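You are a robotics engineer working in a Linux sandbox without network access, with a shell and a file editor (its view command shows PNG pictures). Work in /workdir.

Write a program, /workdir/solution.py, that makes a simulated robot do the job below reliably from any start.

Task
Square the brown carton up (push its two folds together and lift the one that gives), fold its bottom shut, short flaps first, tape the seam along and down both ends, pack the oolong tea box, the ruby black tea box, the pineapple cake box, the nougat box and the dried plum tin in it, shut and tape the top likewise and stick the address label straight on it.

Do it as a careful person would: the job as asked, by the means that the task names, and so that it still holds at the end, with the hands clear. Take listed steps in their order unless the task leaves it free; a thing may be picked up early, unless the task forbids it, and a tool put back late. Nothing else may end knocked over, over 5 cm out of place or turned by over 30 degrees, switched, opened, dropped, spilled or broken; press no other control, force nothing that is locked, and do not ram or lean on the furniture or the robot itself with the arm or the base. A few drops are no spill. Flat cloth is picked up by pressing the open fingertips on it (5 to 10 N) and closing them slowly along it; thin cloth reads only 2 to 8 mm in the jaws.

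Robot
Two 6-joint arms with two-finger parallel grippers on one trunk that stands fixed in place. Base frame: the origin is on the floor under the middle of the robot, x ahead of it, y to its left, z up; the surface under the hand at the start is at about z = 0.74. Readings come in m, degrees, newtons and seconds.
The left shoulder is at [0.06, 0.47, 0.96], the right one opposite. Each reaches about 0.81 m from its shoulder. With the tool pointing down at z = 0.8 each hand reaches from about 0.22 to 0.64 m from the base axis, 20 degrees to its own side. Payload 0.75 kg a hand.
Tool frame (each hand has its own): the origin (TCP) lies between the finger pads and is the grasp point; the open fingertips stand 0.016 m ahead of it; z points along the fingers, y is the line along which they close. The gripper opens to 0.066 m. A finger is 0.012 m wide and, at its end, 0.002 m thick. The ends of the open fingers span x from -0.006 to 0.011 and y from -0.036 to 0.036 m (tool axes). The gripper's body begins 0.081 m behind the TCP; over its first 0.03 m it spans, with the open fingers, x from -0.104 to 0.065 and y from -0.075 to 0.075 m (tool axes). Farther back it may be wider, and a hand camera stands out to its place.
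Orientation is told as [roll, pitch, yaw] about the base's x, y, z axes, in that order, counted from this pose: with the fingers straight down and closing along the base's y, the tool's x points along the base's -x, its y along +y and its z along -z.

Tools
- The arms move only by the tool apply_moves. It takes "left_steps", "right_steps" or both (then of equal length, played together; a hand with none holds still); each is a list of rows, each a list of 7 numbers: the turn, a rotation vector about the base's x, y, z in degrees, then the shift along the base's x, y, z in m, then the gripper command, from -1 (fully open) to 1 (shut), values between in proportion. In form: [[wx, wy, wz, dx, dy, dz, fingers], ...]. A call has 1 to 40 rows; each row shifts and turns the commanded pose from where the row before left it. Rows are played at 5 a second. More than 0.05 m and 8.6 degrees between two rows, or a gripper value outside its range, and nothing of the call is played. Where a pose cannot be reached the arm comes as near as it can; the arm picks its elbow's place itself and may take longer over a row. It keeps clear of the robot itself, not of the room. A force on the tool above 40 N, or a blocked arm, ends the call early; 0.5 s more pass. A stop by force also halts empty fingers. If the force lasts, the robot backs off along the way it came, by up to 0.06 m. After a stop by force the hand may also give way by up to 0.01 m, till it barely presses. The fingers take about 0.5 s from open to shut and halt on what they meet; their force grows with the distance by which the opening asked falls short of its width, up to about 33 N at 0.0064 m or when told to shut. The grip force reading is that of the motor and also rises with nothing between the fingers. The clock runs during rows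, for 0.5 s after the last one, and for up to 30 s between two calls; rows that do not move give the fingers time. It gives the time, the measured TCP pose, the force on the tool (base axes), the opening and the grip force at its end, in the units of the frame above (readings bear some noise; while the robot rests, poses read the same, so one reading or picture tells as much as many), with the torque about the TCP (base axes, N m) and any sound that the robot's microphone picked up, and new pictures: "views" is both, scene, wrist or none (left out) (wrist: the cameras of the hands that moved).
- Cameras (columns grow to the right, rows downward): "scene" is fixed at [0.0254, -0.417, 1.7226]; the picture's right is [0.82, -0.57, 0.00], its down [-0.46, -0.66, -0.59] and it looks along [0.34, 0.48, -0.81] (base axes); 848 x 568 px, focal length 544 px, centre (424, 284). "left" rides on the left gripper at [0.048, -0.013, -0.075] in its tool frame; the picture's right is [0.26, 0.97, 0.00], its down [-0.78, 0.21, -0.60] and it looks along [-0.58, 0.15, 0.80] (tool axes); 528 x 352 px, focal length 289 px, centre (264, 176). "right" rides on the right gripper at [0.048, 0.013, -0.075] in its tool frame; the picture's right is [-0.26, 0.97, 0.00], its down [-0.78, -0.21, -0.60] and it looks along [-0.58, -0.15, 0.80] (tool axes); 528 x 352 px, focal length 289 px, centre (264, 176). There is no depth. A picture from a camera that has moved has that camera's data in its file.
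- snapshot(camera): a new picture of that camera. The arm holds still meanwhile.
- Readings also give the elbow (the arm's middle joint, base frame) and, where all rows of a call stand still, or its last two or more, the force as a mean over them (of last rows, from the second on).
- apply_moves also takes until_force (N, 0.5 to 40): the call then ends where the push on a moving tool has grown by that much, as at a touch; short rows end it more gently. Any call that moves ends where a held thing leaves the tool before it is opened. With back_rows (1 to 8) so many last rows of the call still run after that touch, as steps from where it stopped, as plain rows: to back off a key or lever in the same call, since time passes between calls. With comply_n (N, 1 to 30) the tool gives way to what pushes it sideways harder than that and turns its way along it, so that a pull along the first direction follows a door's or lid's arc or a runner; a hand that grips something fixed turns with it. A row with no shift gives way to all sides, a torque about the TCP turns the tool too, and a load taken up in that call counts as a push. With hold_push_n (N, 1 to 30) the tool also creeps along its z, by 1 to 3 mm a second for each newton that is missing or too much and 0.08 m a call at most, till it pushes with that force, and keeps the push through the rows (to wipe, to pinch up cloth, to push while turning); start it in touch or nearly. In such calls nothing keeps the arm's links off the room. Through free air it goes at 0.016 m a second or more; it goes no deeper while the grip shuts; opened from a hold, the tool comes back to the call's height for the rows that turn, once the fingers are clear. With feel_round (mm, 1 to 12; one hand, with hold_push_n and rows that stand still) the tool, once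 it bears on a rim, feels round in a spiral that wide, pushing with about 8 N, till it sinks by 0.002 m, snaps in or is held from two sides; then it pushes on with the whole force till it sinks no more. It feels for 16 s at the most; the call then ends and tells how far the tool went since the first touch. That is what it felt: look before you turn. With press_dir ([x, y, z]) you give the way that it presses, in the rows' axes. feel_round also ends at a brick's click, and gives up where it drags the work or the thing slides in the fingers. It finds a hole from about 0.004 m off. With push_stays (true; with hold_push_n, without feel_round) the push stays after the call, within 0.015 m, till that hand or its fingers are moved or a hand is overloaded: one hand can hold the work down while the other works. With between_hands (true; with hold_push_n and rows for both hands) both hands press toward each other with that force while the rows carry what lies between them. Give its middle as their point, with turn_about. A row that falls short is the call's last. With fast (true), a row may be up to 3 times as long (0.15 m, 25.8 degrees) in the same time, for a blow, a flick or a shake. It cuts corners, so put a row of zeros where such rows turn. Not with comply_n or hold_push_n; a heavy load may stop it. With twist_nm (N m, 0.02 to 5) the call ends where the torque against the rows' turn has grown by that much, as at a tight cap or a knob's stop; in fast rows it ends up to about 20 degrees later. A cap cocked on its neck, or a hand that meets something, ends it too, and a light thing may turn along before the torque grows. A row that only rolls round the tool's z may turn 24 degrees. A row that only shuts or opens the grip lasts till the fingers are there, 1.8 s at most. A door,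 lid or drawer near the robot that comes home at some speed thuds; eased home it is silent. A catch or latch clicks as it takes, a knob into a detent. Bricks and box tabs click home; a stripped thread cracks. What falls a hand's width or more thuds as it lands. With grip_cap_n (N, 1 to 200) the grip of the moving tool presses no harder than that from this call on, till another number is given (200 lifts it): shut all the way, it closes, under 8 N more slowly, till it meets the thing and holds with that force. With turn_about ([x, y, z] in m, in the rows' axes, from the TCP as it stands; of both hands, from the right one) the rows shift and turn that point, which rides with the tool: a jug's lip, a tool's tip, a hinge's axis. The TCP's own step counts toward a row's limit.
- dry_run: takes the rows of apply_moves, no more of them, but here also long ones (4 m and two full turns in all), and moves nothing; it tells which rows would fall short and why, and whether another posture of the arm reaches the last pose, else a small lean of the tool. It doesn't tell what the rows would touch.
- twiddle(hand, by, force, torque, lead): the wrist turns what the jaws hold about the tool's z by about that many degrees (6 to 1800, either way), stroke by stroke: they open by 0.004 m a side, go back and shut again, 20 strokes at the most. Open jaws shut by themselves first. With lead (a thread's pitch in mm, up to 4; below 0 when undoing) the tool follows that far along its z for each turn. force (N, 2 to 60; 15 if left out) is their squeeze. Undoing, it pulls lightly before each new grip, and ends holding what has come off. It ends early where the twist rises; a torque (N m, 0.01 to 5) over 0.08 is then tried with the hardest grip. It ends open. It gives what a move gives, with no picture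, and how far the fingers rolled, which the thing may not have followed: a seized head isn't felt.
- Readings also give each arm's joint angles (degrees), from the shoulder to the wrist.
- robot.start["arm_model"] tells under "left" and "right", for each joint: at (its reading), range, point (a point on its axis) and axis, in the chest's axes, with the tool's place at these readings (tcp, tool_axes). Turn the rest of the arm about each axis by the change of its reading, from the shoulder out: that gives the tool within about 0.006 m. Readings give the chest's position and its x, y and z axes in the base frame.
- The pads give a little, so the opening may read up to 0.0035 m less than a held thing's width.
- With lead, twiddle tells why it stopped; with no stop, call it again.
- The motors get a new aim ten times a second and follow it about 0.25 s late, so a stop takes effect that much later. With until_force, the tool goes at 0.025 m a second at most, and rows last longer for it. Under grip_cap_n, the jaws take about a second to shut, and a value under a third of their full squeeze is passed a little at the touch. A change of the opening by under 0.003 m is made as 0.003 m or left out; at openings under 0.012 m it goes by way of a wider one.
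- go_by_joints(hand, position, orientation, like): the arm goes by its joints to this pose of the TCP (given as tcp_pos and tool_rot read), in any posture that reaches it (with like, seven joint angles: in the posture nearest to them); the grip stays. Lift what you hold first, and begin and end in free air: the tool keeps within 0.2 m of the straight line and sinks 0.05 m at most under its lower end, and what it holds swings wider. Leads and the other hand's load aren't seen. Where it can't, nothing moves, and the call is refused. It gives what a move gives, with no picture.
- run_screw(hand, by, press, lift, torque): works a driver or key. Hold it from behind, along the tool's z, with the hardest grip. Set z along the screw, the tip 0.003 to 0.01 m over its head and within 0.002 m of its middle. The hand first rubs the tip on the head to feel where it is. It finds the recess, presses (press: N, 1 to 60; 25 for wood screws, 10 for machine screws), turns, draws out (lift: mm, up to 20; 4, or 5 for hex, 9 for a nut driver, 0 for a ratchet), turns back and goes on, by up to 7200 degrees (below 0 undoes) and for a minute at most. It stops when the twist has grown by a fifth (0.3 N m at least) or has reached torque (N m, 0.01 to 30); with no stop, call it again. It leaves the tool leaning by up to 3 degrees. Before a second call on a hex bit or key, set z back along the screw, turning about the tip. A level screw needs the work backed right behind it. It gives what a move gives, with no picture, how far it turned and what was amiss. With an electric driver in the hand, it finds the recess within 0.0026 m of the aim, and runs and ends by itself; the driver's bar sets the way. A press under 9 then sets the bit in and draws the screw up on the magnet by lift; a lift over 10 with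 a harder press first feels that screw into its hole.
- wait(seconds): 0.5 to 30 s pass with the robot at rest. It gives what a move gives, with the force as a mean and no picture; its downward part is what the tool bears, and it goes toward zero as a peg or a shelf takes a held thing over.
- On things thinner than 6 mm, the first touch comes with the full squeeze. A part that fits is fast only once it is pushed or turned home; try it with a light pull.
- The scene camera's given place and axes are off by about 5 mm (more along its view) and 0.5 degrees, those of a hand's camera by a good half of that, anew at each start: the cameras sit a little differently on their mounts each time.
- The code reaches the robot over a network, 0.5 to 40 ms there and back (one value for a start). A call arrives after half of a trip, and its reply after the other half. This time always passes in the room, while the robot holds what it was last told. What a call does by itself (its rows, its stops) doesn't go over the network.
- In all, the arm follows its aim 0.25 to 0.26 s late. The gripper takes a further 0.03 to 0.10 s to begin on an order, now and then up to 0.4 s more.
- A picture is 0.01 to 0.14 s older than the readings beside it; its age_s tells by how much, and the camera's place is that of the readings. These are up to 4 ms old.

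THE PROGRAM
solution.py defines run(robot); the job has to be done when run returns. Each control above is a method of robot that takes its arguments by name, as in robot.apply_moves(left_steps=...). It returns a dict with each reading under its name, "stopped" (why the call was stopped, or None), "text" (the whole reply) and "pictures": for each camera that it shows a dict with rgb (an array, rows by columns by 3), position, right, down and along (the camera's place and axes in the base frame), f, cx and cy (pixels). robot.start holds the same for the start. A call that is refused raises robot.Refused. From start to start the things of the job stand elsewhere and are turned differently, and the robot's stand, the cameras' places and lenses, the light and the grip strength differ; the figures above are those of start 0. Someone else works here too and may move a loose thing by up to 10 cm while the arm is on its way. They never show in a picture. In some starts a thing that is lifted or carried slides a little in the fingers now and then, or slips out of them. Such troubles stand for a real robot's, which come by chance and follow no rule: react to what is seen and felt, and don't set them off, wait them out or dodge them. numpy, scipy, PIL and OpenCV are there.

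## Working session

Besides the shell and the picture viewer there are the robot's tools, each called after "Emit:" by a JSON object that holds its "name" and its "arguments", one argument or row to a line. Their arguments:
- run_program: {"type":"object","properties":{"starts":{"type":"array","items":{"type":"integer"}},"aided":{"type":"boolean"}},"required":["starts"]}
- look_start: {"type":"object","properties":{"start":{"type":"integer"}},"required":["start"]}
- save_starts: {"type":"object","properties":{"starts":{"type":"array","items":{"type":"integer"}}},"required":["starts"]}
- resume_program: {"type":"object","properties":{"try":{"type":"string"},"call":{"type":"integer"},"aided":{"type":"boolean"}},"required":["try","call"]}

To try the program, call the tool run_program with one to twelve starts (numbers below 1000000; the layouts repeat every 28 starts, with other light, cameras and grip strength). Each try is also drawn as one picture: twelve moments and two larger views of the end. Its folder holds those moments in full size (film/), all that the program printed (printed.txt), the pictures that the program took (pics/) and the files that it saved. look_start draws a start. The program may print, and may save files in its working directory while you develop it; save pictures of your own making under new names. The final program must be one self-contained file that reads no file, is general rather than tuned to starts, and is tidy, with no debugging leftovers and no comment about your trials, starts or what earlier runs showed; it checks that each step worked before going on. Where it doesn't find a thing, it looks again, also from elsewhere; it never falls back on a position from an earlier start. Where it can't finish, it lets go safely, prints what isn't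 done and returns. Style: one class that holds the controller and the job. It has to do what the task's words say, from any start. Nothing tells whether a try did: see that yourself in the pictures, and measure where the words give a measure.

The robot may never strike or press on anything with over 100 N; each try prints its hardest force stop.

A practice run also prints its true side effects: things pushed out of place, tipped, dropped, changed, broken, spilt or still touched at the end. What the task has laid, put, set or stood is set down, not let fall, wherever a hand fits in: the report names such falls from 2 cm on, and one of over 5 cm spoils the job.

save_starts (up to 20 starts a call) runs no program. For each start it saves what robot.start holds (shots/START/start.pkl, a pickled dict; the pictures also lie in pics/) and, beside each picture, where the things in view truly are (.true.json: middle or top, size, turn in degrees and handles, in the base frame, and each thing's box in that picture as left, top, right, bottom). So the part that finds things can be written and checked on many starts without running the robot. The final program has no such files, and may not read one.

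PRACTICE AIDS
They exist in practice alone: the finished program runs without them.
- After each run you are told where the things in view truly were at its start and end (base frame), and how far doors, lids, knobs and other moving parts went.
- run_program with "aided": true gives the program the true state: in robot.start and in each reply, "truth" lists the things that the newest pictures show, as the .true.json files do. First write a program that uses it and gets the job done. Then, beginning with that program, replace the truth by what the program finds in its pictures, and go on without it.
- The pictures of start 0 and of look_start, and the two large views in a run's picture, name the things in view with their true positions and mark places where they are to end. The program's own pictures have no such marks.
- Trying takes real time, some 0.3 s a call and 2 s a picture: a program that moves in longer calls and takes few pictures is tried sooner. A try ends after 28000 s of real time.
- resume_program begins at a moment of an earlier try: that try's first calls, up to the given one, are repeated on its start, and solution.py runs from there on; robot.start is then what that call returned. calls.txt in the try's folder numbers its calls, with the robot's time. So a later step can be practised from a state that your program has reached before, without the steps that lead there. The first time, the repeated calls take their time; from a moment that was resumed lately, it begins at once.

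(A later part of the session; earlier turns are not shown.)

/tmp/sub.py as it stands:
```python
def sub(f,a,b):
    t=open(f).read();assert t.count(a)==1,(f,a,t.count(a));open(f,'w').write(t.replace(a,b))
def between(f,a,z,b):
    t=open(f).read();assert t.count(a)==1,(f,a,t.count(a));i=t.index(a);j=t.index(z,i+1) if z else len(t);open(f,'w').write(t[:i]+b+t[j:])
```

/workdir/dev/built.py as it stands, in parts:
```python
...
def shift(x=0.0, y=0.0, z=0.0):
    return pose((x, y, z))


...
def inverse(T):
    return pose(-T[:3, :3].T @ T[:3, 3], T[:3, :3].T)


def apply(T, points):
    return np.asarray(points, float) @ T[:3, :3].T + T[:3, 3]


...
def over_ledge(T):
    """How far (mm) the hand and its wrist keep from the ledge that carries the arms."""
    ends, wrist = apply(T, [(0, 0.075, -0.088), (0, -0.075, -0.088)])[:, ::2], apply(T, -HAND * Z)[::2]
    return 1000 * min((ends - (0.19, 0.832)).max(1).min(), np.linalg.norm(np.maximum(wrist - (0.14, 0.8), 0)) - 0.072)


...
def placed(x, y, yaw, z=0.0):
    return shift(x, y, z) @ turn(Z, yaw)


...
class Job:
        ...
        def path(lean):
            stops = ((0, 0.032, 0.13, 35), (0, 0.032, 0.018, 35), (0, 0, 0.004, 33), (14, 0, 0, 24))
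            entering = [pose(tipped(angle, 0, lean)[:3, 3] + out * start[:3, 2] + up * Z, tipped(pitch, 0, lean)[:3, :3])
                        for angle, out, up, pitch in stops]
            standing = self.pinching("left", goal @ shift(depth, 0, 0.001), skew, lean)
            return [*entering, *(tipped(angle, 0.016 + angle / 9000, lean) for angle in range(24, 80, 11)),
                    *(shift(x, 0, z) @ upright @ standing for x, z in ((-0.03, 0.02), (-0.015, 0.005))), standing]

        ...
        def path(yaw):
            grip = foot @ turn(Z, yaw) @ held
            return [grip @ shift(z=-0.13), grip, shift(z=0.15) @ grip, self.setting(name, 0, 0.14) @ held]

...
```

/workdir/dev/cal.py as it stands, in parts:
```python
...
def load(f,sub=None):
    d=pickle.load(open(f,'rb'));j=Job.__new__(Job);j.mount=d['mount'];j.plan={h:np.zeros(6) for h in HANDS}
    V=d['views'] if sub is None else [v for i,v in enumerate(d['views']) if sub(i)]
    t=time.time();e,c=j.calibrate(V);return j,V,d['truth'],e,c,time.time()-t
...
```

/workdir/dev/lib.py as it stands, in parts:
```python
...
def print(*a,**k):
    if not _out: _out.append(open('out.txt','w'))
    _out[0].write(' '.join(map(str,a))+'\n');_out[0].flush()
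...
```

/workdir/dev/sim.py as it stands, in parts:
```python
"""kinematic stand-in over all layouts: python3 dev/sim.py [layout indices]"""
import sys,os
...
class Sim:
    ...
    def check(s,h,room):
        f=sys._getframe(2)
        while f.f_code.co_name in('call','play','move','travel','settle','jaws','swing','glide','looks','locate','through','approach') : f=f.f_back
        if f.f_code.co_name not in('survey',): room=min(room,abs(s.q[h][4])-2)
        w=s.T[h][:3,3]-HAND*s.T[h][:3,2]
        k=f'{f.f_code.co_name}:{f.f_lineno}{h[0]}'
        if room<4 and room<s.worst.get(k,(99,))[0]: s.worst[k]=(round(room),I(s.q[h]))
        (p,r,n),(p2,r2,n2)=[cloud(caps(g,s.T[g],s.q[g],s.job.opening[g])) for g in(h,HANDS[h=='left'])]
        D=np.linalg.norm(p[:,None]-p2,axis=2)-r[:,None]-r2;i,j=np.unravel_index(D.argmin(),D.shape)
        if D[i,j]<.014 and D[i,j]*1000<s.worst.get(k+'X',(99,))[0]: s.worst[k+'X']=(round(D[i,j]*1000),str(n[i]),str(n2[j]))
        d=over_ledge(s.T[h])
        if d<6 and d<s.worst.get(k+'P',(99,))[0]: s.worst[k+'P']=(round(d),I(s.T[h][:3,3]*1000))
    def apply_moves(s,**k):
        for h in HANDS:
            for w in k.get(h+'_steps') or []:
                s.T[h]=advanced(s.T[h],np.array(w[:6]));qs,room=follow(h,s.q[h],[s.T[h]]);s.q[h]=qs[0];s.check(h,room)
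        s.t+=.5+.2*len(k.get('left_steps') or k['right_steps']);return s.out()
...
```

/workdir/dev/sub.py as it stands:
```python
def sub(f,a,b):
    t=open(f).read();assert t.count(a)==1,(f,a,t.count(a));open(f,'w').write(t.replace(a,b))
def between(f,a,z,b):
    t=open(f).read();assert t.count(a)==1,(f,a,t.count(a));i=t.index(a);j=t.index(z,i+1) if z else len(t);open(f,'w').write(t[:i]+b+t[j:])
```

View /workdir/v/m.png

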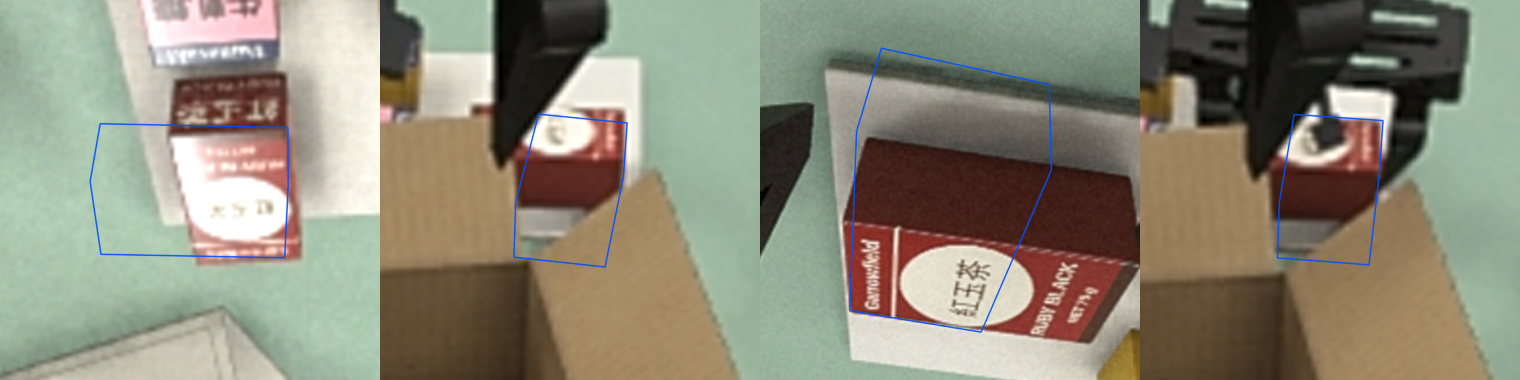

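```bash
cd /workdir && python3 - <<'E'
import json,glob
for f in glob.glob('shots/16/pics/*scene*.true.json'):
    j=json.load(open(f))
    for t in (j if isinstance(j,list) else j.get('things',j.get('truth',[]))):
        if 'carton' not in t['name']: print({k:v for k,v in t.items() if k!='box'})
import pickle
f=pickle.load(open('runs/095_start16/fit062.pkl','rb'))
for n in('label feeder','leaflet','red tape gun'): print(f['truth'].get(n))
E
```

```text
{'name': 'oolong tea box', 'centre': [0.534, 0.521, 0.766], 'size': [0.052, 0.09, 0.038], 'yaw': -93.0, 'tilt': 0, 'foot_top_z': [0.747, 0.785]}
{'name': 'ruby black tea box', 'centre': [0.53, 0.427, 0.766], 'size': [0.052, 0.09, 0.038], 'yaw': -93.0, 'tilt': 0, 'foot_top_z': [0.747, 0.785]}
{'name': 'pineapple cake box', 'centre': [0.421, 0.527, 0.764], 'size': [0.052, 0.068, 0.034], 'yaw': -93.0, 'tilt': 0, 'foot_top_z': [0.747, 0.781]}
{'name': 'nougat box', 'centre': [0.417, 0.433, 0.764], 'size': [0.052, 0.068, 0.034], 'yaw': -93.0, 'tilt': 0, 'foot_top_z': [0.747, 0.781]}
{'name': 'dried plum tin', 'centre': [0.322, 0.484, 0.766], 'size': [0.055, 0.055, 0.038], 'yaw': -93.0, 'tilt': 0, 'foot_top_z': [0.747, 0.785]}
{'name': 'address label', 'centre': [0.361, -0.33, 0.815], 'size': [0.076, 0.114, 0.0], 'yaw': -103.0, 'tilt': 0, 'foot_top_z': [0.814, 0.816]}
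{'name': 'red tape gun', 'centre': [0.423, -0.159, 0.769], 'size': [0.307, 0.125, 0.058], 'yaw': 2.0, 'tilt': 0, 'foot_top_z': [0.74, 0.798], 'handles': [[0.33, -0.179, 0.769]]}
{'name': 'label feeder', 'centre': [0.387, -0.336, 0.777], 'size': [0.12, 0.118, 0.075], 'yaw': -103.0, 'tilt': 0, 'foot_top_z': [0.74, 0.815]}
None
{'name': 'red tape gun', 'centre': [0.402, -0.236, 0.769], 'size': [0.307, 0.125, 0.058], 'yaw': 2.0, 'tilt': 0, 'foot_top_z': [0.74, 0.798], 'handles': [[0.309, -0.257, 0.769]]}
```

```bash
cd /workdir && python3 - <<'E'
import sys;sys.path.insert(0,'dev')
from sub import *
sub('dev/sim.py','''        d=over_ledge(s.T[h])
''','''        stack=[x.name for x in traceback.extract_stack()]
        for name,B,half in s.obstacles():
            if name=='gun' and any(x in stack for x in('take_gun','put_gun_back','tack','strip','push_box')): continue
            if name=='goods' and ('pack' in stack or getattr(s,'packed',0)): s.packed=1;continue
            D=np.linalg.norm(np.maximum(np.abs(apply(inverse(B),p))-half,0),axis=1)-r;i=D.argmin()
            if name=='feeder' and 'take_label' in stack and n[i]=='finger': continue
            if D[i]<.008 and D[i]*1000<s.worst.get(k+name,(99,))[0]: s.worst[k+name]=(round(D[i]*1000),str(n[i]))
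        d=over_ledge(s.T[h])
''')
sub('dev/sim.py','''    def apply_moves(s,**k):''','''    def obstacles(s):
        if not hasattr(s,'obs'):
            d=s.d;s.obs=[]
            if 'red tape gun' in d:
                G=placed(*d['red tape gun'],.769);s.obs+=[('gun',G@shift(.039,.01),(.05,.05,.029)),('gun',G@shift(-.085,-.018),(.065,.011,.014)),('gun',G@shift(.11,-.035),(.04,.028,.029))]
            if 'address label' in d: s.obs+=[('feeder',placed(*d['address label'],.777)@shift(0,.027),(.06,.059,.038))]
            s.obs+=[('goods',placed(*d[n],.766),(GOODS[n][1][1]/2,GOODS[n][1][0]/2,.019)) for n in GOODS if n in d]
            s.obs+=[('table',shift(s.cx+.3,0,.72),(.51,1,.02))]*0
        return s.obs
    def apply_moves(s,**k):''')
E
(python3 dev/sim.py 16 23 26 24 2 9 2>&1 | sed 's/swings.*//' | cut -c1-900) & (python3 dev/sim.py 8 12 4 15 1 27 2>&1| sed 's/swings.*//' | cut -c1-900); wait
```

```text
8 (420,155) dict_values([28, 40]) 16 865s 354 calls {'open_out:901lgoods': (6, 'rail'), 'open_out:902lgoods': (7, 'rail'), 'open_out:916lgoods': (5, 'rail'), 'stand_up:957lP': (1, '(297,73,849)')} [] 6 
12 (520,155) dict_values([52, 40]) 0 862s 355 calls {'open_out:901lgoods': (4, 'rail'), 'open_out:902lgoods': (5, 'rail'), 'open_out:916lgoods': (3, 'rail'), 'see_lying_carton:839r': (3, '(39,36,34,6,102,-49)'), 'quarter_turn:1298rgun': (-19, 'cam'), 'quarter_turn:1299rgun': (-18, 'cam'), 'quarter_turn:1290rgun': (3, 'cam'), 'turn_over:1305rgun': (4, 'cam'), 'fold_long_flaps:1073rgun': (3, 'rail'), 'stick_label:1441rgun': (7, 'cam'), 'stick_label:1444rgun': (7, 'cam')} [] 7 
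4 (470,5) dict_values([44, 40]) 0 856s 354 calls {'open_out:901lgoods': (5, 'rail'), 'open_out:916lgoods': (3, 'rail'), 'quarter_turn:1298lgoods': (-9, 'cam'), 'quarter_turn:1299lgoods': (-9, 'cam'), 'set_down:1377l': (2, '(-56,66,33,-24,77,36)'), 'set_down:1380l': (2, '(-56,67,33,-24,75,37)'), 'set_down:1381l': (2, '(-56,66,33,-24,77,36)')} [] 6 
15 (420,55) dict_values([28, 40]) 0 861s 354 calls {'open_out:901lgoods': (6, 'rail'), 'open_out:916lgoods': (4, 'rail'), 'stand_up:957lP': (1, '(297,-27,849)'), 'take_gun:1121rfeeder': (-7, 'finger'), 'put_gun_back:1141rfeeder': (-6, 'finger'), 'put_gun_back:1142rfeeder': (-6, 'finger'), 'quarter_turn:1298lgoods': (0, 'cam'), 'quarter_turn:1299lgoods': (-7, 'cam')} [] 6 
1 (420,102) dict_values([28, 40]) 0 863s 354 calls {'open_out:916lgoods': (5, 'rail'), 'stand_up:957lP': (1, '(297,20,849)'), 'quarter_turn:1299lgoods': (3, 'cam')} [] 6 
27 (470,205) dict_values([52, 40]) 0 869s 355 calls {'open_out:901lgoods': (5, 'rail'), 'open_out:902lgoods': (6, 'rail'), 'open_out:916lgoods': (5, 'rail'), 'quarter_turn:1298rgun': (-11, 'cam'), 'quarter_turn:1299rgun': (-10, 'cam'), 'quarter_turn:1290rgun': (6, 'cam'), 'fold_long_flaps:1073rgun': (-2, 'rail'), 'take_label:1415rgun': (-2, 'rail'), 'take_label:1416rgun': (-14, 'rail'), 'take_label:1418rgun': (-14, 'rail'), 'take_label:1419rgun': (-9, 'rail'), 'stick_label:1441rgun': (4, 'cam'), 'stick_label:1444rgun': (4, 'cam')} [] 7 
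16 (420,205) dict_values([52, 40]) 0 878s 361 calls {'see_lying_carton:839r': (4, '(49,36,35,6,101,-49)'), 'open_out:901lgoods': (7, 'rail'), 'open_out:916lgoods': (6, 'rail'), 'quarter_turn:1298rgun': (-22, 'cam'), 'quarter_turn:1299rgun': (-22, 'cam'), 'quarter_turn:1290rgun': (3, 'cam'), 'turn_over:1305rgun': (1, 'cam'), 'fold_long_flaps:1064rgun': (3, 'rail'), 'fold_long_flaps:1072rgun': (3, 'rail'), 'fold_long_flaps:1073rgun': (-2, 'rail'), 'stick_label:1441rgun': (4, 'cam'), 'stick_label:1444rgun': (4, 'cam')} [] 7 
23 (420,205) dict_values([52, 40]) 8 878s 361 calls {'see_lying_carton:839r': (4, '(49,36,35,6,101,-49)'), 'open_out:898rgun': (4, 'finger'), 'open_out:899rgun': (0, 'finger'), 'open_out:901lgoods': (6, 'rail'), 'open_out:901rgun': (1, 'finger'), 'open_out:902lgoods': (7, 'rail'), 'open_out:916lgoods': (6, 'rail'), 'quarter_turn:1298rgun': (-22, 'cam'), 'quarter_turn:1299rgun': (-22, 'cam'), 'quarter_turn:1290rgun': (3, 'cam'), 'quarter_turn:1295rgun': (0, 'finger'), 'quarter_turn:1297rgun': (1, 'finger'), 'turn_over:1305rgun': (1, 'cam'), 'fold_long_flaps:1064rgun': (-12, 'rail'), 'fold_long_flaps:1072rgun': (-12, 'rail'), 'fold_long_flaps:1073rgun': (-10, 'rail'), 'fold_long_flaps:1074rgun': (5, 'rail'), 'stick_label:1441rgun': (0, 'finger'), 'stick_label:1444rgun': (0, 'finger')} [] 7 
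26 (470,205) dict_values([52, 40]) 0 868s 355 calls {'open_out:901lgoods': (6, 'rail'), 'open_out:902lgoods': (6, 'rail'), 'open_out:916lgoods': (5, 'rail'), 'quarter_turn:1298rgun': (-8, 'cam'), 'quarter_turn:1299rgun': (-8, 'cam'), 'quarter_turn:1290rgun': (7, 'cam'), 'fold_long_flaps:1073rgun': (-2, 'rail'), 'stick_label:1441rgun': (4, 'cam'), 'stick_label:1444rgun': (4, 'cam')} [] 7 
24 (420,155) dict_values([28, 40]) 32 864s 354 calls {'open_out:916lgoods': (5, 'rail'), 'stand_up:957lP': (1, '(297,73,849)'), 'stick_label:1437rP': (-4, '(281,-24,870)')} [] 6 
2 (470,155) dict_values([28, 40]) 0 864s 354 calls {'open_out:901lgoods': (7, 'rail'), 'open_out:916lgoods': (4, 'rail')} [] 6 
9 (520,155) dict_values([52, 40]) 0 863s 355 calls {'open_out:901lgoods': (4, 'rail'), 'open_out:902lgoods': (5, 'rail'), 'open_out:916lgoods': (3, 'rail'), 'see_lying_carton:839r': (3, '(39,36,34,6,102,-49)')} [] 7 
```

```bash
cd /workdir && ls && wc -l src/*.py dev/*.py && cat build.sh && cat src/a_head.py
```

```text
build.sh
crop.py
dev
last.sh
mont.py
pics
runs
shots
show.sh
solution.py
src
start0
v
   246 src/a_head.py
    97 src/b_vision.py
   215 src/b_wfit.py
   259 src/c_ctl.py
   188 src/d_square.py
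   266 src/e_fold.py
   178 src/f_pack.py
  1449 dev/built.py
    11 dev/cal.py
     8 dev/calls.py
    28 dev/colors.py
   108 dev/dev.py
    20 dev/draw.py
    14 dev/drv_main.py
    50 dev/errfit.py
    41 dev/fake.py
    14 dev/grip_view.py
    20 dev/gtest.py
    12 dev/hist.py
    20 dev/inhand.py
   223 dev/lib.py
    18 dev/rect.py
    15 dev/rolls.py
    82 dev/run.py
    79 dev/sfm.py
   103 dev/sim.py
   166 dev/steps.py
     4 dev/sub.py
    21 dev/t_turn.py
    39 dev/tour.py
     7 dev/truth.py
     7 dev/vf.py
  4008 total
#!/bin/bash
cd /workdir; cat $(ls src/*.py | sort) > dev/built.py
"""Erects a flat carton, tapes its bottom, packs it, tapes its top and labels it."""
import contextlib
import itertools
import re

import cv2
import numpy as np
from scipy import sparse
from scipy.optimize import least_squares
from scipy.spatial.transform import Rotation

HANDS = ("left", "right")
SIDE = {"left": 1, "right": -1}
X, Y, Z = np.eye(3)
TABLE = 0.74

# Arm: link lengths, joint ranges, and the lag of its soft joints (degrees).
UPPER_ARM = np.array([0.06, 0.0, 0.3])
FOREARM = 0.3
HAND = 0.1998
STRETCH = 0.597
LOW = np.array([-175.0, -104, 2, -175, -105, -175])
HIGH = np.array([175.0, 70, 178, 175, 126, 175])
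FRICTION = np.array([0.22, 0.43, 0.50, 0.32, 0.25, 0.27])
FRICTION_PER_NM = np.array([0, 0.085, 0, 0, 0, 0])
SAG_PER_NM = np.array([0, 0.17, 0.09, 0.53, 0.47, 0])
YIELD_PER_NM = np.array([0.36, 0.36, 0.36, 0.8, 0.8, 0.8])
OPEN = 0.066

# Postures of the left arm (mirrored for the right one) that show each joint's error to its camera.
SURVEY = np.array([(15, -30, 145, -105, 45, -95), (-50, 5, 60, -20, 85, -70), (25, 15, 115, -75, 110, -5),
                   (-55, -35, 145, 35, 25, -30), (20, 5, 140, -90, 105, 40), (-55, 5, 65, 30, 105, 55),
                   (25, 10, 110, -60, 90, 85), (-55, 0, 50, 30, 85, 145), (-50, -40, 140, 95, 45, 40),
                   (-45, 15, 55, -10, 80, -80)], float)
# How far the cameras' mounts (left, right, scene: degrees, m) and the joints' zeros (degrees) may be off.
SPREAD = np.r_[np.repeat([0.25, 0.003, 0.25, 0.003, 0.5, 0.006], 3), [1.2, 0.4, 0.5, 2.5, 1.5, 1.8] * 2]
REST = np.array([-5, -25, 115, 0, 90, -5], float)
MIRROR = np.array([-1, 1, 1, -1, 1, -1])

# Carton: half its inner length and width, its card, and the heights of its walls and flaps.
HALF_LENGTH, HALF_WIDTH, CARD, WALL, FLAP, LEG = 0.11, 0.075, 0.0035, 0.101, 0.075, 0.0755
FLAT = 2.0
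END = HALF_LENGTH + CARD

# Tape gun, in its own frame: where its handle is held, and its nose on the table. Its roller's radius.
GRIP, NOSE, ROLLER = np.array([-0.2246, 0.0323, 0]), np.array([0.008, 0, -0.029]), 0.012
# How far it can tilt between the jaws (degrees), and how deep the roller is aimed into the card beyond that.
PLAY, PRESS = 6.5, 0.016
# Where the roller is aimed to press on the carton's shut face (height), and on its ends (distance from its middle).
DECK, SIDING = ROLLER - PRESS, END + ROLLER - 0.011
# How far the laden wrist lets the roller stray sideways, per degree of the gun's slope.
FLEX = 0.0003

# The colour of the table, by which each camera is balanced.
TABLE_COLOUR = np.array([163, 190, 167])
# Ranges of hue, saturation and brightness.
COLOURS = {"card": (20, 43, 0.24, 0.7, 0.14, 1), "red": (-12, 13, 0.4, 1, 0.14, 1), "pink": (-50, 6, 0.14, 0.38, 0.35, 1),
           "green": (75, 175, 0.2, 1, 0.2, 0.56), "yellow": (35, 62, 0.55, 1, 0.25, 1), "blue": (200, 245, 0.25, 1, 0.2, 1),
           "scarlet": (-12, 13, 0.28, 1, 0.14, 1), "maroon": (-14, 12, 0.4, 1, 0.04, 1), "amber": (17, 38, 0.6, 1, 0.25, 1),
           "white": (0, 360, 0, 0.09, 0.58, 1), "table": (80, 185, 0.085, 0.28, 0.4, 1)}
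# The goods: colour, length, width, height, and place in the carton.
GOODS = {"oolong tea box": ("green", (0.09, 0.052, 0.038), (0.043, -0.056)),
         "ruby black tea box": ("red", (0.09, 0.052, 0.038), (0.043, 0.054)),
         "pineapple cake box": ("yellow", (0.068, 0.052, 0.034), (-0.042, -0.07)),
         "nougat box": ("pink", (0.068, 0.052, 0.034), (-0.042, 0.006)),
         "dried plum tin": ("blue", (0.055, 0.055, 0.038), (-0.04, 0.075))}
BOARD = TABLE + 0.007


class Trouble(Exception):
    """A step did not work out."""


def vec(*values):
    return np.array(values, float)


def unit(v):
    v = np.asarray(v, float)
    return v / np.linalg.norm(v, axis=-1, keepdims=True)


def sin(degrees):
    return np.sin(np.radians(degrees))


def cos(degrees):
    return np.cos(np.radians(degrees))


def wrap(degrees, period=360):
    return (degrees + period / 2) % period - period / 2


def pose(position=(0, 0, 0), axes=None):
    T = np.eye(4)
    T[:3, 3] = position
    if axes is not None:
        T[:3, :3] = axes
    return T


def shift(x=0.0, y=0.0, z=0.0):
    return pose((x, y, z))


def turn(axis, degrees):
    x, y, z = axis
    K = np.array([[0, -z, y], [z, 0, -x], [-y, x, 0]])
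    return pose(axes=np.eye(3) + sin(degrees) * K + (1 - cos(degrees)) * K @ K)


def turn_about(point, axis, degrees):
    return pose(point) @ turn(axis, degrees) @ pose(-np.asarray(point))


def inverse(T):
    return pose(-T[:3, :3].T @ T[:3, 3], T[:3, :3].T)


def apply(T, points):
    return np.asarray(points, float) @ T[:3, :3].T + T[:3, 3]


def yaw_of(T):
    return np.degrees(np.arctan2(T[1, 0], T[0, 0]))


def difference(A, B):
    """Turn (rotation vector, degrees) and shift that lead from pose A to pose B."""
    rotation = Rotation.from_matrix(B[:3, :3] @ A[:3, :3].T).as_rotvec(degrees=True)
    return np.r_[rotation, B[:3, 3] - A[:3, 3]]


def advanced(A, step):
    return pose(A[:3, 3] + step[3:], Rotation.from_rotvec(step[:3], degrees=True).as_matrix() @ A[:3, :3])


def tool(point, along, camera, depth=0.0):
    """Hand pose with the fingers pointing `along`, the camera's side toward `camera`,
    and the point `depth` ahead of the TCP at `point`."""
    z = unit(along)
    y = unit(np.cross(z, camera))
    return pose(np.asarray(point) - depth * z, np.column_stack([np.cross(y, z), y, z]))


def tip(point, along, camera, press=None):
    """Hand pose with the fingers' end at `point`, or with its leading edge there when moving along `press`."""
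    T = tool(point, along, camera, 0.016) @ shift(x=-0.0025)
    return T if press is None else pose(-0.0085 * abs(T[:3, 0] @ press) * press) @ T


def bearing(azimuth, pitch):
    """The direction at this azimuth, pitched down."""
    return vec(cos(azimuth) * cos(pitch), sin(azimuth) * cos(pitch), -sin(pitch))


DOWN = tool((0, 0, 0), -Z, -X)


def links(hand, q):
    """TCP pose, and each joint's axis and a point on it."""
    shoulder = shift(0.06, 0.47 * SIDE[hand], 0.96) @ turn(Z, q[0])
    elbow = shoulder @ turn(Y, q[1]) @ pose(UPPER_ARM) @ turn(Y, q[2])
    wrist = elbow @ shift(z=FOREARM) @ turn(Z, q[3])
    tcp = wrist @ turn(Y, q[4]) @ turn(Z, q[5]) @ shift(z=HAND)
    axes = np.array([Z, shoulder[:3, 1], shoulder[:3, 1], elbow[:3, 2], wrist[:3, 1], tcp[:3, 2]])
    return tcp, axes, np.array([T[:3, 3] for T in (shoulder, shoulder, elbow, wrist, wrist, wrist)])


def forward(hand, q):
    return links(hand, q)[0]


def mirrored(hand, q):
    """The hand's joint angles that match these of the left one."""
    return q if hand == "left" else q * MIRROR


def postures(hand, T):
    """The two wrist postures for a TCP pose, and how much nearer it is than full stretch."""
    w = T[:3, 3] - HAND * T[:3, 2] - (0.06, 0.47 * SIDE[hand], 0.96)
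    upper = np.linalg.norm(UPPER_ARM)
    crank = np.degrees(np.arctan2(UPPER_ARM[0], UPPER_ARM[2]))
    bend = np.degrees(np.arccos(np.clip((w @ w - upper ** 2 - FOREARM ** 2) / (2 * upper * FOREARM), -1, 1)))
    lift = np.degrees(np.arctan2(np.hypot(w[0], w[1]), w[2])
                      - np.arctan2(FOREARM * sin(bend), upper + FOREARM * cos(bend)))
    arm = [np.degrees(np.arctan2(w[1], w[0])), lift - crank, bend + crank]
    M = inverse(turn(Z, arm[0]) @ turn(Y, lift + bend)) @ T
    a, b, c = np.degrees([np.arctan2(M[1, 2], M[0, 2]), np.arccos(np.clip(M[2, 2], -1, 1)),
                          np.arctan2(M[2, 1], -M[2, 0])])
    return [vec(*arm, a, b, c), vec(*arm, wrap(a + 180), -b, wrap(c + 180))], STRETCH - np.linalg.norm(w)


def follow(hand, q, path):
    """Joint angles along closely spaced poses, and the least room that the joints keep (degrees)."""
    angles, room = [], 90.0
    for T in path:
        options, slack = postures(hand, T)
        q = min((q + wrap(o - q) for o in options), key=lambda o: np.abs(o - q).sum())
        room = min(room, (q - LOW).min(), (HIGH - q).min(), slack * 1000)
        angles.append(q)
    return angles, room


def subdivide(start, goals, step=0.02, angle=5.0):
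    path = []
    for goal in goals:
        d = difference(start, goal)
        n = int(max(np.linalg.norm(d[:3]) / angle, np.linalg.norm(d[3:]) / step)) + 1
        path += [advanced(start, d * k / n) for k in range(1, n + 1)]
        start = goal
    return path


def over_ledge(T):
    """How far (mm) the hand and its wrist keep from the ledge that carries the arms."""
    ends, wrist = apply(T, [(0, 0.075, -0.088), (0, -0.075, -0.088)])[:, ::2], apply(T, -HAND * Z)[::2]
    return 1000 * min((ends - (0.19, 0.832)).max(1).min(), np.linalg.norm(np.maximum(wrist - (0.14, 0.8), 0)) - 0.072)


def room_along(hand, q, path):
    """The least room along a path from the angles q. A straight wrist and the ledge count as limits, too."""
    path = subdivide(forward(hand, q), path)
    angles, room = follow(hand, q, path)
    return min(room, np.abs(np.array(angles)[:, 4]).min() - 6, *map(over_ledge, path))


def best_posture(hand, path):
    """The posture at the path's first pose that keeps the most room along the path, and that room."""
    return max(((q, room_along(hand, q, path)) for q in postures(hand, path[0])[0]), key=lambda pair: pair[1])


def easiest(hand, options, path_for):
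    """The first of the options whose path leaves the arm ample room, or else the one that leaves the most."""
    return max(options, key=lambda option: min(best_posture(hand, path_for(option))[1], 12))


def gravity_torques(hand, q):
    tcp, axes, points = links(hand, q)
    masses = [(1, (points[1] + points[2]) / 2, 0.8), (2, (points[2] + points[3]) / 2, 0.8),
              (4, apply(tcp, (0, 0, -0.16)), 0.4), (5, apply(tcp, (-0.012, 0, -0.105)), 0.6)]
    return sum((np.cross(at - points, -9.8 * kg * Z) * axes).sum(1) * (np.arange(6) <= last)
               for last, at, kg in masses)
```

```bash
cd /workdir && cat src/c_ctl.py
```

```text
class Job:
    """The controller and the job. Poses are true ones; the joints' zero errors are taken out here."""

    def __init__(self, robot):
        self.robot = robot
        self.reading = robot.start
        self.zero = {hand: np.zeros(6) for hand in HANDS}
        self.trim = {hand: np.zeros(6) for hand in HANDS}
        self.heading = {hand: np.zeros(6) for hand in HANDS}
        self.opening = {hand: OPEN for hand in HANDS}
        self.sent = {hand: self.read_pose(hand) for hand in HANDS}
        self.plan = {hand: self.joints(hand) for hand in HANDS}
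        self.mount, self.gains, self.heard = {}, {}, []

    # ------------------------------------------------------------------ motion

    def call(self, name, **arguments):
        try:
            reply = getattr(self.robot, name)(**arguments)
        except self.robot.Refused as refusal:
            raise Trouble(str(refusal)) from refusal
        if "time_s" in reply:
            self.reading = reply
            self.heard += re.findall(r"\w+", "".join(re.findall(r"heard:(.*)", reply["text"])))
        return reply

    @staticmethod
    def joint_signs(hand):
        return MIRROR if hand == "left" else np.ones(6)

    def read_pose(self, hand):
        rotation = Rotation.from_euler("xyz", self.reading[hand + "_tool_rot"], degrees=True)
        return pose(self.reading[hand + "_tcp_pos"], rotation.as_matrix() @ DOWN[:3, :3])

    def joints(self, hand):
        rough = np.delete(self.reading[hand + "_joint angles"], 2) * self.joint_signs(hand)
        fine = follow(hand, rough, [self.read_pose(hand)])[0][0]
        return (fine if np.abs(fine - rough).max() < 1 else rough) + self.zero[hand]

    def where(self, hand):
        return forward(hand, self.joints(hand))

    def aim(self, hand):
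        return forward(hand, self.plan[hand])

    def width(self, hand):
        return self.reading[hand + "_gripper_width"]

    def command(self, hand, q, previous):
        """The pose to ask for so that the soft, rubbing joints come to rest at the angles q."""
        moving = np.abs(q - previous) > 0.01
        self.heading[hand] = np.where(moving, np.sign(q - previous), self.heading[hand])
        torque = gravity_torques(hand, q)
        lead = self.heading[hand] * (FRICTION + FRICTION_PER_NM * np.abs(torque)) - SAG_PER_NM * torque
        return forward(hand, q - self.zero[hand] + lead + self.trim[hand])

    def pressing(self, hand, T, force):
        """The pose to go to so that the fingers' end, held back at T, presses with this force."""
        q = follow(hand, self.plan[hand], subdivide(self.aim(hand), [T]))[0][-1]
        _, axes, points = links(hand, q)
        return forward(hand, q + YIELD_PER_NM * (np.cross(axes, apply(T, 0.016 * Z) - points) @ force))

    def move(self, left=None, right=None, speed=0.12, spin=30.0, dwell=0, **options):
        """Takes the hands through their poses in step."""
        goals = {hand: [g] if isinstance(g, np.ndarray) else list(g)
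                 for hand, g in zip(HANDS, (left, right)) if g is not None}
        paths = {hand: [self.aim(hand)] for hand in goals}
        for leg in range(max(map(len, goals.values()))):
            starts = {hand: path[-1] for hand, path in paths.items()}
            steps = {hand: difference(starts[hand], g[min(leg, len(g) - 1)]) for hand, g in goals.items()}
            seconds = max(max(np.linalg.norm(s[:3]) / spin, np.linalg.norm(s[3:]) / speed) for s in steps.values())
            n = int(5 * seconds) + 1
            for hand, path in paths.items():
                path += [advanced(starts[hand], steps[hand] * k / n) for k in range(1, n + 1)]
        angles = {}
        for hand, path in paths.items():
            angles[hand], room = follow(hand, self.plan[hand], path[1:])
            if room < -3:
                raise Trouble(f"the {hand} hand cannot reach")
            angles[hand] += angles[hand][-1:] * dwell
        self.play(angles, **options)

    def play(self, angles, **options):
        """Plays joint angles as rows, splitting what is too long for one row."""
        marks = {hand: [(self.sent[hand], self.plan[hand])] for hand in angles}
        for row in zip(*angles.values()):
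            row = {hand: (marks[hand][-1][1], q) for hand, q in zip(angles, row)}
            for part in np.linspace(0, 1, 2 + int(max(np.abs(b - a).max() for a, b in row.values()) / 12))[1:]:
                ends = {hand: a + part * (b - a) for hand, (a, b) in row.items()}
                starts = {hand: marks[hand][-1] for hand in row}
                steps = {hand: difference(starts[hand][0], self.command(hand, q, starts[hand][1]))
                         for hand, q in ends.items()}
                n = 1 + int(max(max(np.linalg.norm(s[:3]) / 8.4, np.linalg.norm(s[3:]) / 0.049) for s in steps.values()))
                for hand, q in ends.items():
                    marks[hand] += [(advanced(starts[hand][0], steps[hand] * k / n), q) for k in range(1, n + 1)]
        for first in range(0, len(next(iter(marks.values()))) - 1, 40):
            parts = {hand: m[first:first + 41] for hand, m in marks.items()}
            rows = {hand + "_steps": [[*difference(a[0], b[0]).tolist(), 1 - 2 * self.opening[hand] / OPEN]
                                      for a, b in zip(part, part[1:])] for hand, part in parts.items()}
            reply = self.call("apply_moves", **rows, **options)
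            short = [hand for hand in parts if f"{hand} hand out of reach" in reply["text"]]
            for hand, part in parts.items():
                self.sent[hand], self.plan[hand] = part[-1]
                if reply["stopped"] or hand in short or np.abs(self.joints(hand) - self.plan[hand]).max() > 40:
                    self.rejoin(hand, [mark[0] for mark in part], reply["stopped"] or "")
            if reply["stopped"] or short:
                raise Trouble(reply["stopped"] or f"the {short[0]} hand is out of reach")

    def rejoin(self, hand, commands, why):
        """After a call that ended early, takes up the pose that the robot now holds as its command."""
        self.plan[hand] = self.joints(hand)
        self.sent[hand] = self.read_pose(hand)
        row = re.search(r"row (\d+)", why)
        if row and "row's line" in why:
            last = min(int(row.group(1)), len(commands) - 1)
            line = subdivide(commands[max(last - 3, 0)], commands[max(last - 2, 1):last + 1], 0.0005)
            self.sent[hand] = min(line, key=lambda T: np.linalg.norm(T[:3, 3] - self.sent[hand][:3, 3]))

    def settle(self, *hands, at=(0, 0, 0), within=0.002):
        """Trims the commands until this point of hands in free air rests where it is meant to."""
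        for _ in range(3):
            off = [hand for hand in hands if np.linalg.norm(apply(self.where(hand), at) - apply(self.aim(hand), at)) > within]
            if not off:
                return
            for hand in off:
                error = np.clip(self.plan[hand] - self.joints(hand), -2, 2)
                lagging = (error * self.heading[hand] >= 0) | (np.abs(error) < 0.1)
                self.trim[hand] = self.trim[hand] + np.where(lagging, error, 0.5 * error)
                self.heading[hand] = np.where(lagging, self.heading[hand], np.sign(error))
            self.play({hand: [self.plan[hand]] for hand in off})

    def jaws(self, left=None, right=None, **options):
        openings = {hand: o for hand, o in zip(HANDS, (left, right)) if o is not None}
        self.opening.update(openings)
        self.play({hand: [self.plan[hand]] * 3 for hand in openings}, **options)

    def swing(self, hand, q):
        """Goes by the joints to the angles q."""
        self.trim[hand] = np.zeros(6)
        goal = self.command(hand, q, self.plan[hand])
        euler = Rotation.from_matrix(goal[:3, :3] @ DOWN[:3, :3].T).as_euler("xyz", degrees=True)
        self.call("go_by_joints", hand=hand, position=goal[:3, 3].tolist(), orientation=euler.tolist(),
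                  like=np.insert(q * self.joint_signs(hand), 2, 0).tolist())
        self.sent[hand], self.plan[hand] = goal, q

    def glide(self, left=None, right=None, **options):
        """Takes the arms evenly to these joint angles (the right arm's are given as the left one's mirror image)."""
        goals = {hand: mirrored(hand, q) for hand, q in zip(HANDS, (left, right)) if q is not None}
        n = 2 + int(max(np.abs(q - self.plan[hand]).max() for hand, q in goals.items()) / 8)
        self.play({hand: [*np.linspace(self.plan[hand], q, n)[1:], q, q] for hand, q in goals.items()}, **options)

    def travel(self, left=None, right=None):
        """Takes the hands through free air to their paths' first poses, in postures that suit the rest."""
        straight = {}
        for hand, path in zip(HANDS, (left, right)):
            if path is not None:
                q, most = best_posture(hand, path)
                if room_along(hand, self.plan[hand], path) > min(6, most - 1):
                    straight[hand] = path[0]
                    continue
                try:
                    self.swing(hand, q)
                except Trouble:
                    self.swing(hand, mirrored(hand, REST))
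                    self.swing(hand, q)
        if straight:
            self.move(**straight, speed=0.2, spin=38)

    def park(self, *hands):
        self.travel(**{hand: [forward(hand, mirrored(hand, REST))] for hand in hands})

    # ------------------------------------------------------------------ seeing

    def view(self, camera):
        picture = self.call("snapshot", camera=camera)["pictures"][camera]
        if camera not in self.mount:
            carrier = self.read_pose(camera) if camera in HANDS else pose()
            self.mount[camera] = inverse(carrier) @ camera_pose(picture)
        view = dict(camera=camera, rgb=balanced(picture["rgb"], self.gains.get(camera, np.ones(3))), f=picture["f"],
                    pose=self.mount[camera], centre=vec(picture["cx"], picture["cy"]) - 0.5)
        if camera in HANDS:
            view.update(joints=self.joints(camera), pose=self.where(camera) @ self.mount[camera])
        return view

    def survey(self):
        self.glide(REST, REST)
        views = []
        for k in range(len(SURVEY)):
            self.glide(SURVEY[k], SURVEY[k ^ 1])
            views += [self.view(hand) for hand in HANDS]
        self.glide(REST, REST)
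        return views + [self.view("scene")]

    def calibrate(self, views):
        """Finds the joints' zero errors and the cameras' true places from pictures of the room."""
        def unpack(errors):
            parts = errors.reshape(5, 6)
            return (dict(zip(HANDS, parts[3:])),
                    {name: advanced(self.mount[name], e) for name, e in zip((*HANDS, "scene"), parts)})

        def cameras(errors):
            zero, mount = unpack(errors)
            return [forward(v["camera"], v["joints"] + zero[v["camera"]]) @ mount[v["camera"]]
                    if "joints" in v else mount["scene"] for v in views]

        errors, covariance = bundle(views, cameras, SPREAD)
        self.gains = {camera: balance([view for view in views if view["camera"] == camera]) for camera in self.mount}
        for view, T in zip(views, cameras(errors)):
            view.update(pose=T, rgb=balanced(view["rgb"], self.gains[view["camera"]]))
        self.zero, self.mount = unpack(errors)
        for hand in HANDS:
            self.plan[hand] = self.plan[hand] + self.zero[hand]

    def watching(self, hand, target, distance, pitch, swerve=0):
        """A pose from which the hand's camera sees the target clear of the fingers."""
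        azimuth = np.degrees(np.arctan2(target[1] - 0.47 * SIDE[hand], target[0] - 0.06)) + swerve
        along, right = bearing(azimuth, pitch - 10), bearing(azimuth + 90, 0)
        camera = pose(target - distance * bearing(azimuth, pitch), np.column_stack([right, np.cross(along, right), along]))
        return camera @ inverse(self.mount[hand])

    def looks(self, target, hands=HANDS, distance=0.45):
        """Yields more and more views of the target, from ever new places. The right hand keeps out of the scene's view."""
        views = []
        for pitch, swerve, more in ((54, 0, 0), (64, 25, -0.03), (48, -25, 0.03)):
            poses = {}
            for hand, back in itertools.product(hands, (2, 1, 0)):
                aside = swerve if hand == "left" else 25 - swerve
                path = [self.watching(hand, target, distance + more + 0.03 * back, pitch - 7 * back, aside)]
                if best_posture(hand, path)[1] > 3:
                    poses[hand] = path
            if poses:
                self.opening.update(dict.fromkeys(poses, OPEN))
                self.travel(**poses)
                self.jaws(**dict.fromkeys(poses, OPEN))
            views = views + [self.view(camera) for camera in (*poses, "scene")]
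            yield views

    def locate(self, name, looks, colours, shape, guess, spread, within=0.003, least=0.5):
        """Fits the shape to views, taking further ones until it fits well and its first values are certain."""
        for views in looks:
            for widen in (1, 2.5):
                values, share, doubt = max((fit(views, colours, shape, guess, widen * np.array(spread), search)
                                            for search in (False, True)), key=lambda found: found[1])
                if share > least and doubt[:2].max() < within:
                    return values
        raise Trouble(f"the {name} is not to be seen")


    def approach(self, place, hovering, see):
        """Hovers by a thing and looks again, until it lies where it was last seen. Returns its pose."""
        for _ in range(4):
            poses = hovering(place)
            self.move(**poses)
            self.settle(*poses)
            before, place = place, see([[self.view(camera) for camera in (*poses, "scene")]], place)
            if np.linalg.norm(difference(before, place)[3:]) < 0.008:
                return place
            self.move(**{hand: shift(z=0.03) @ T for hand, T in poses.items()})
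        raise Trouble("the thing does not stay where it is seen")
```

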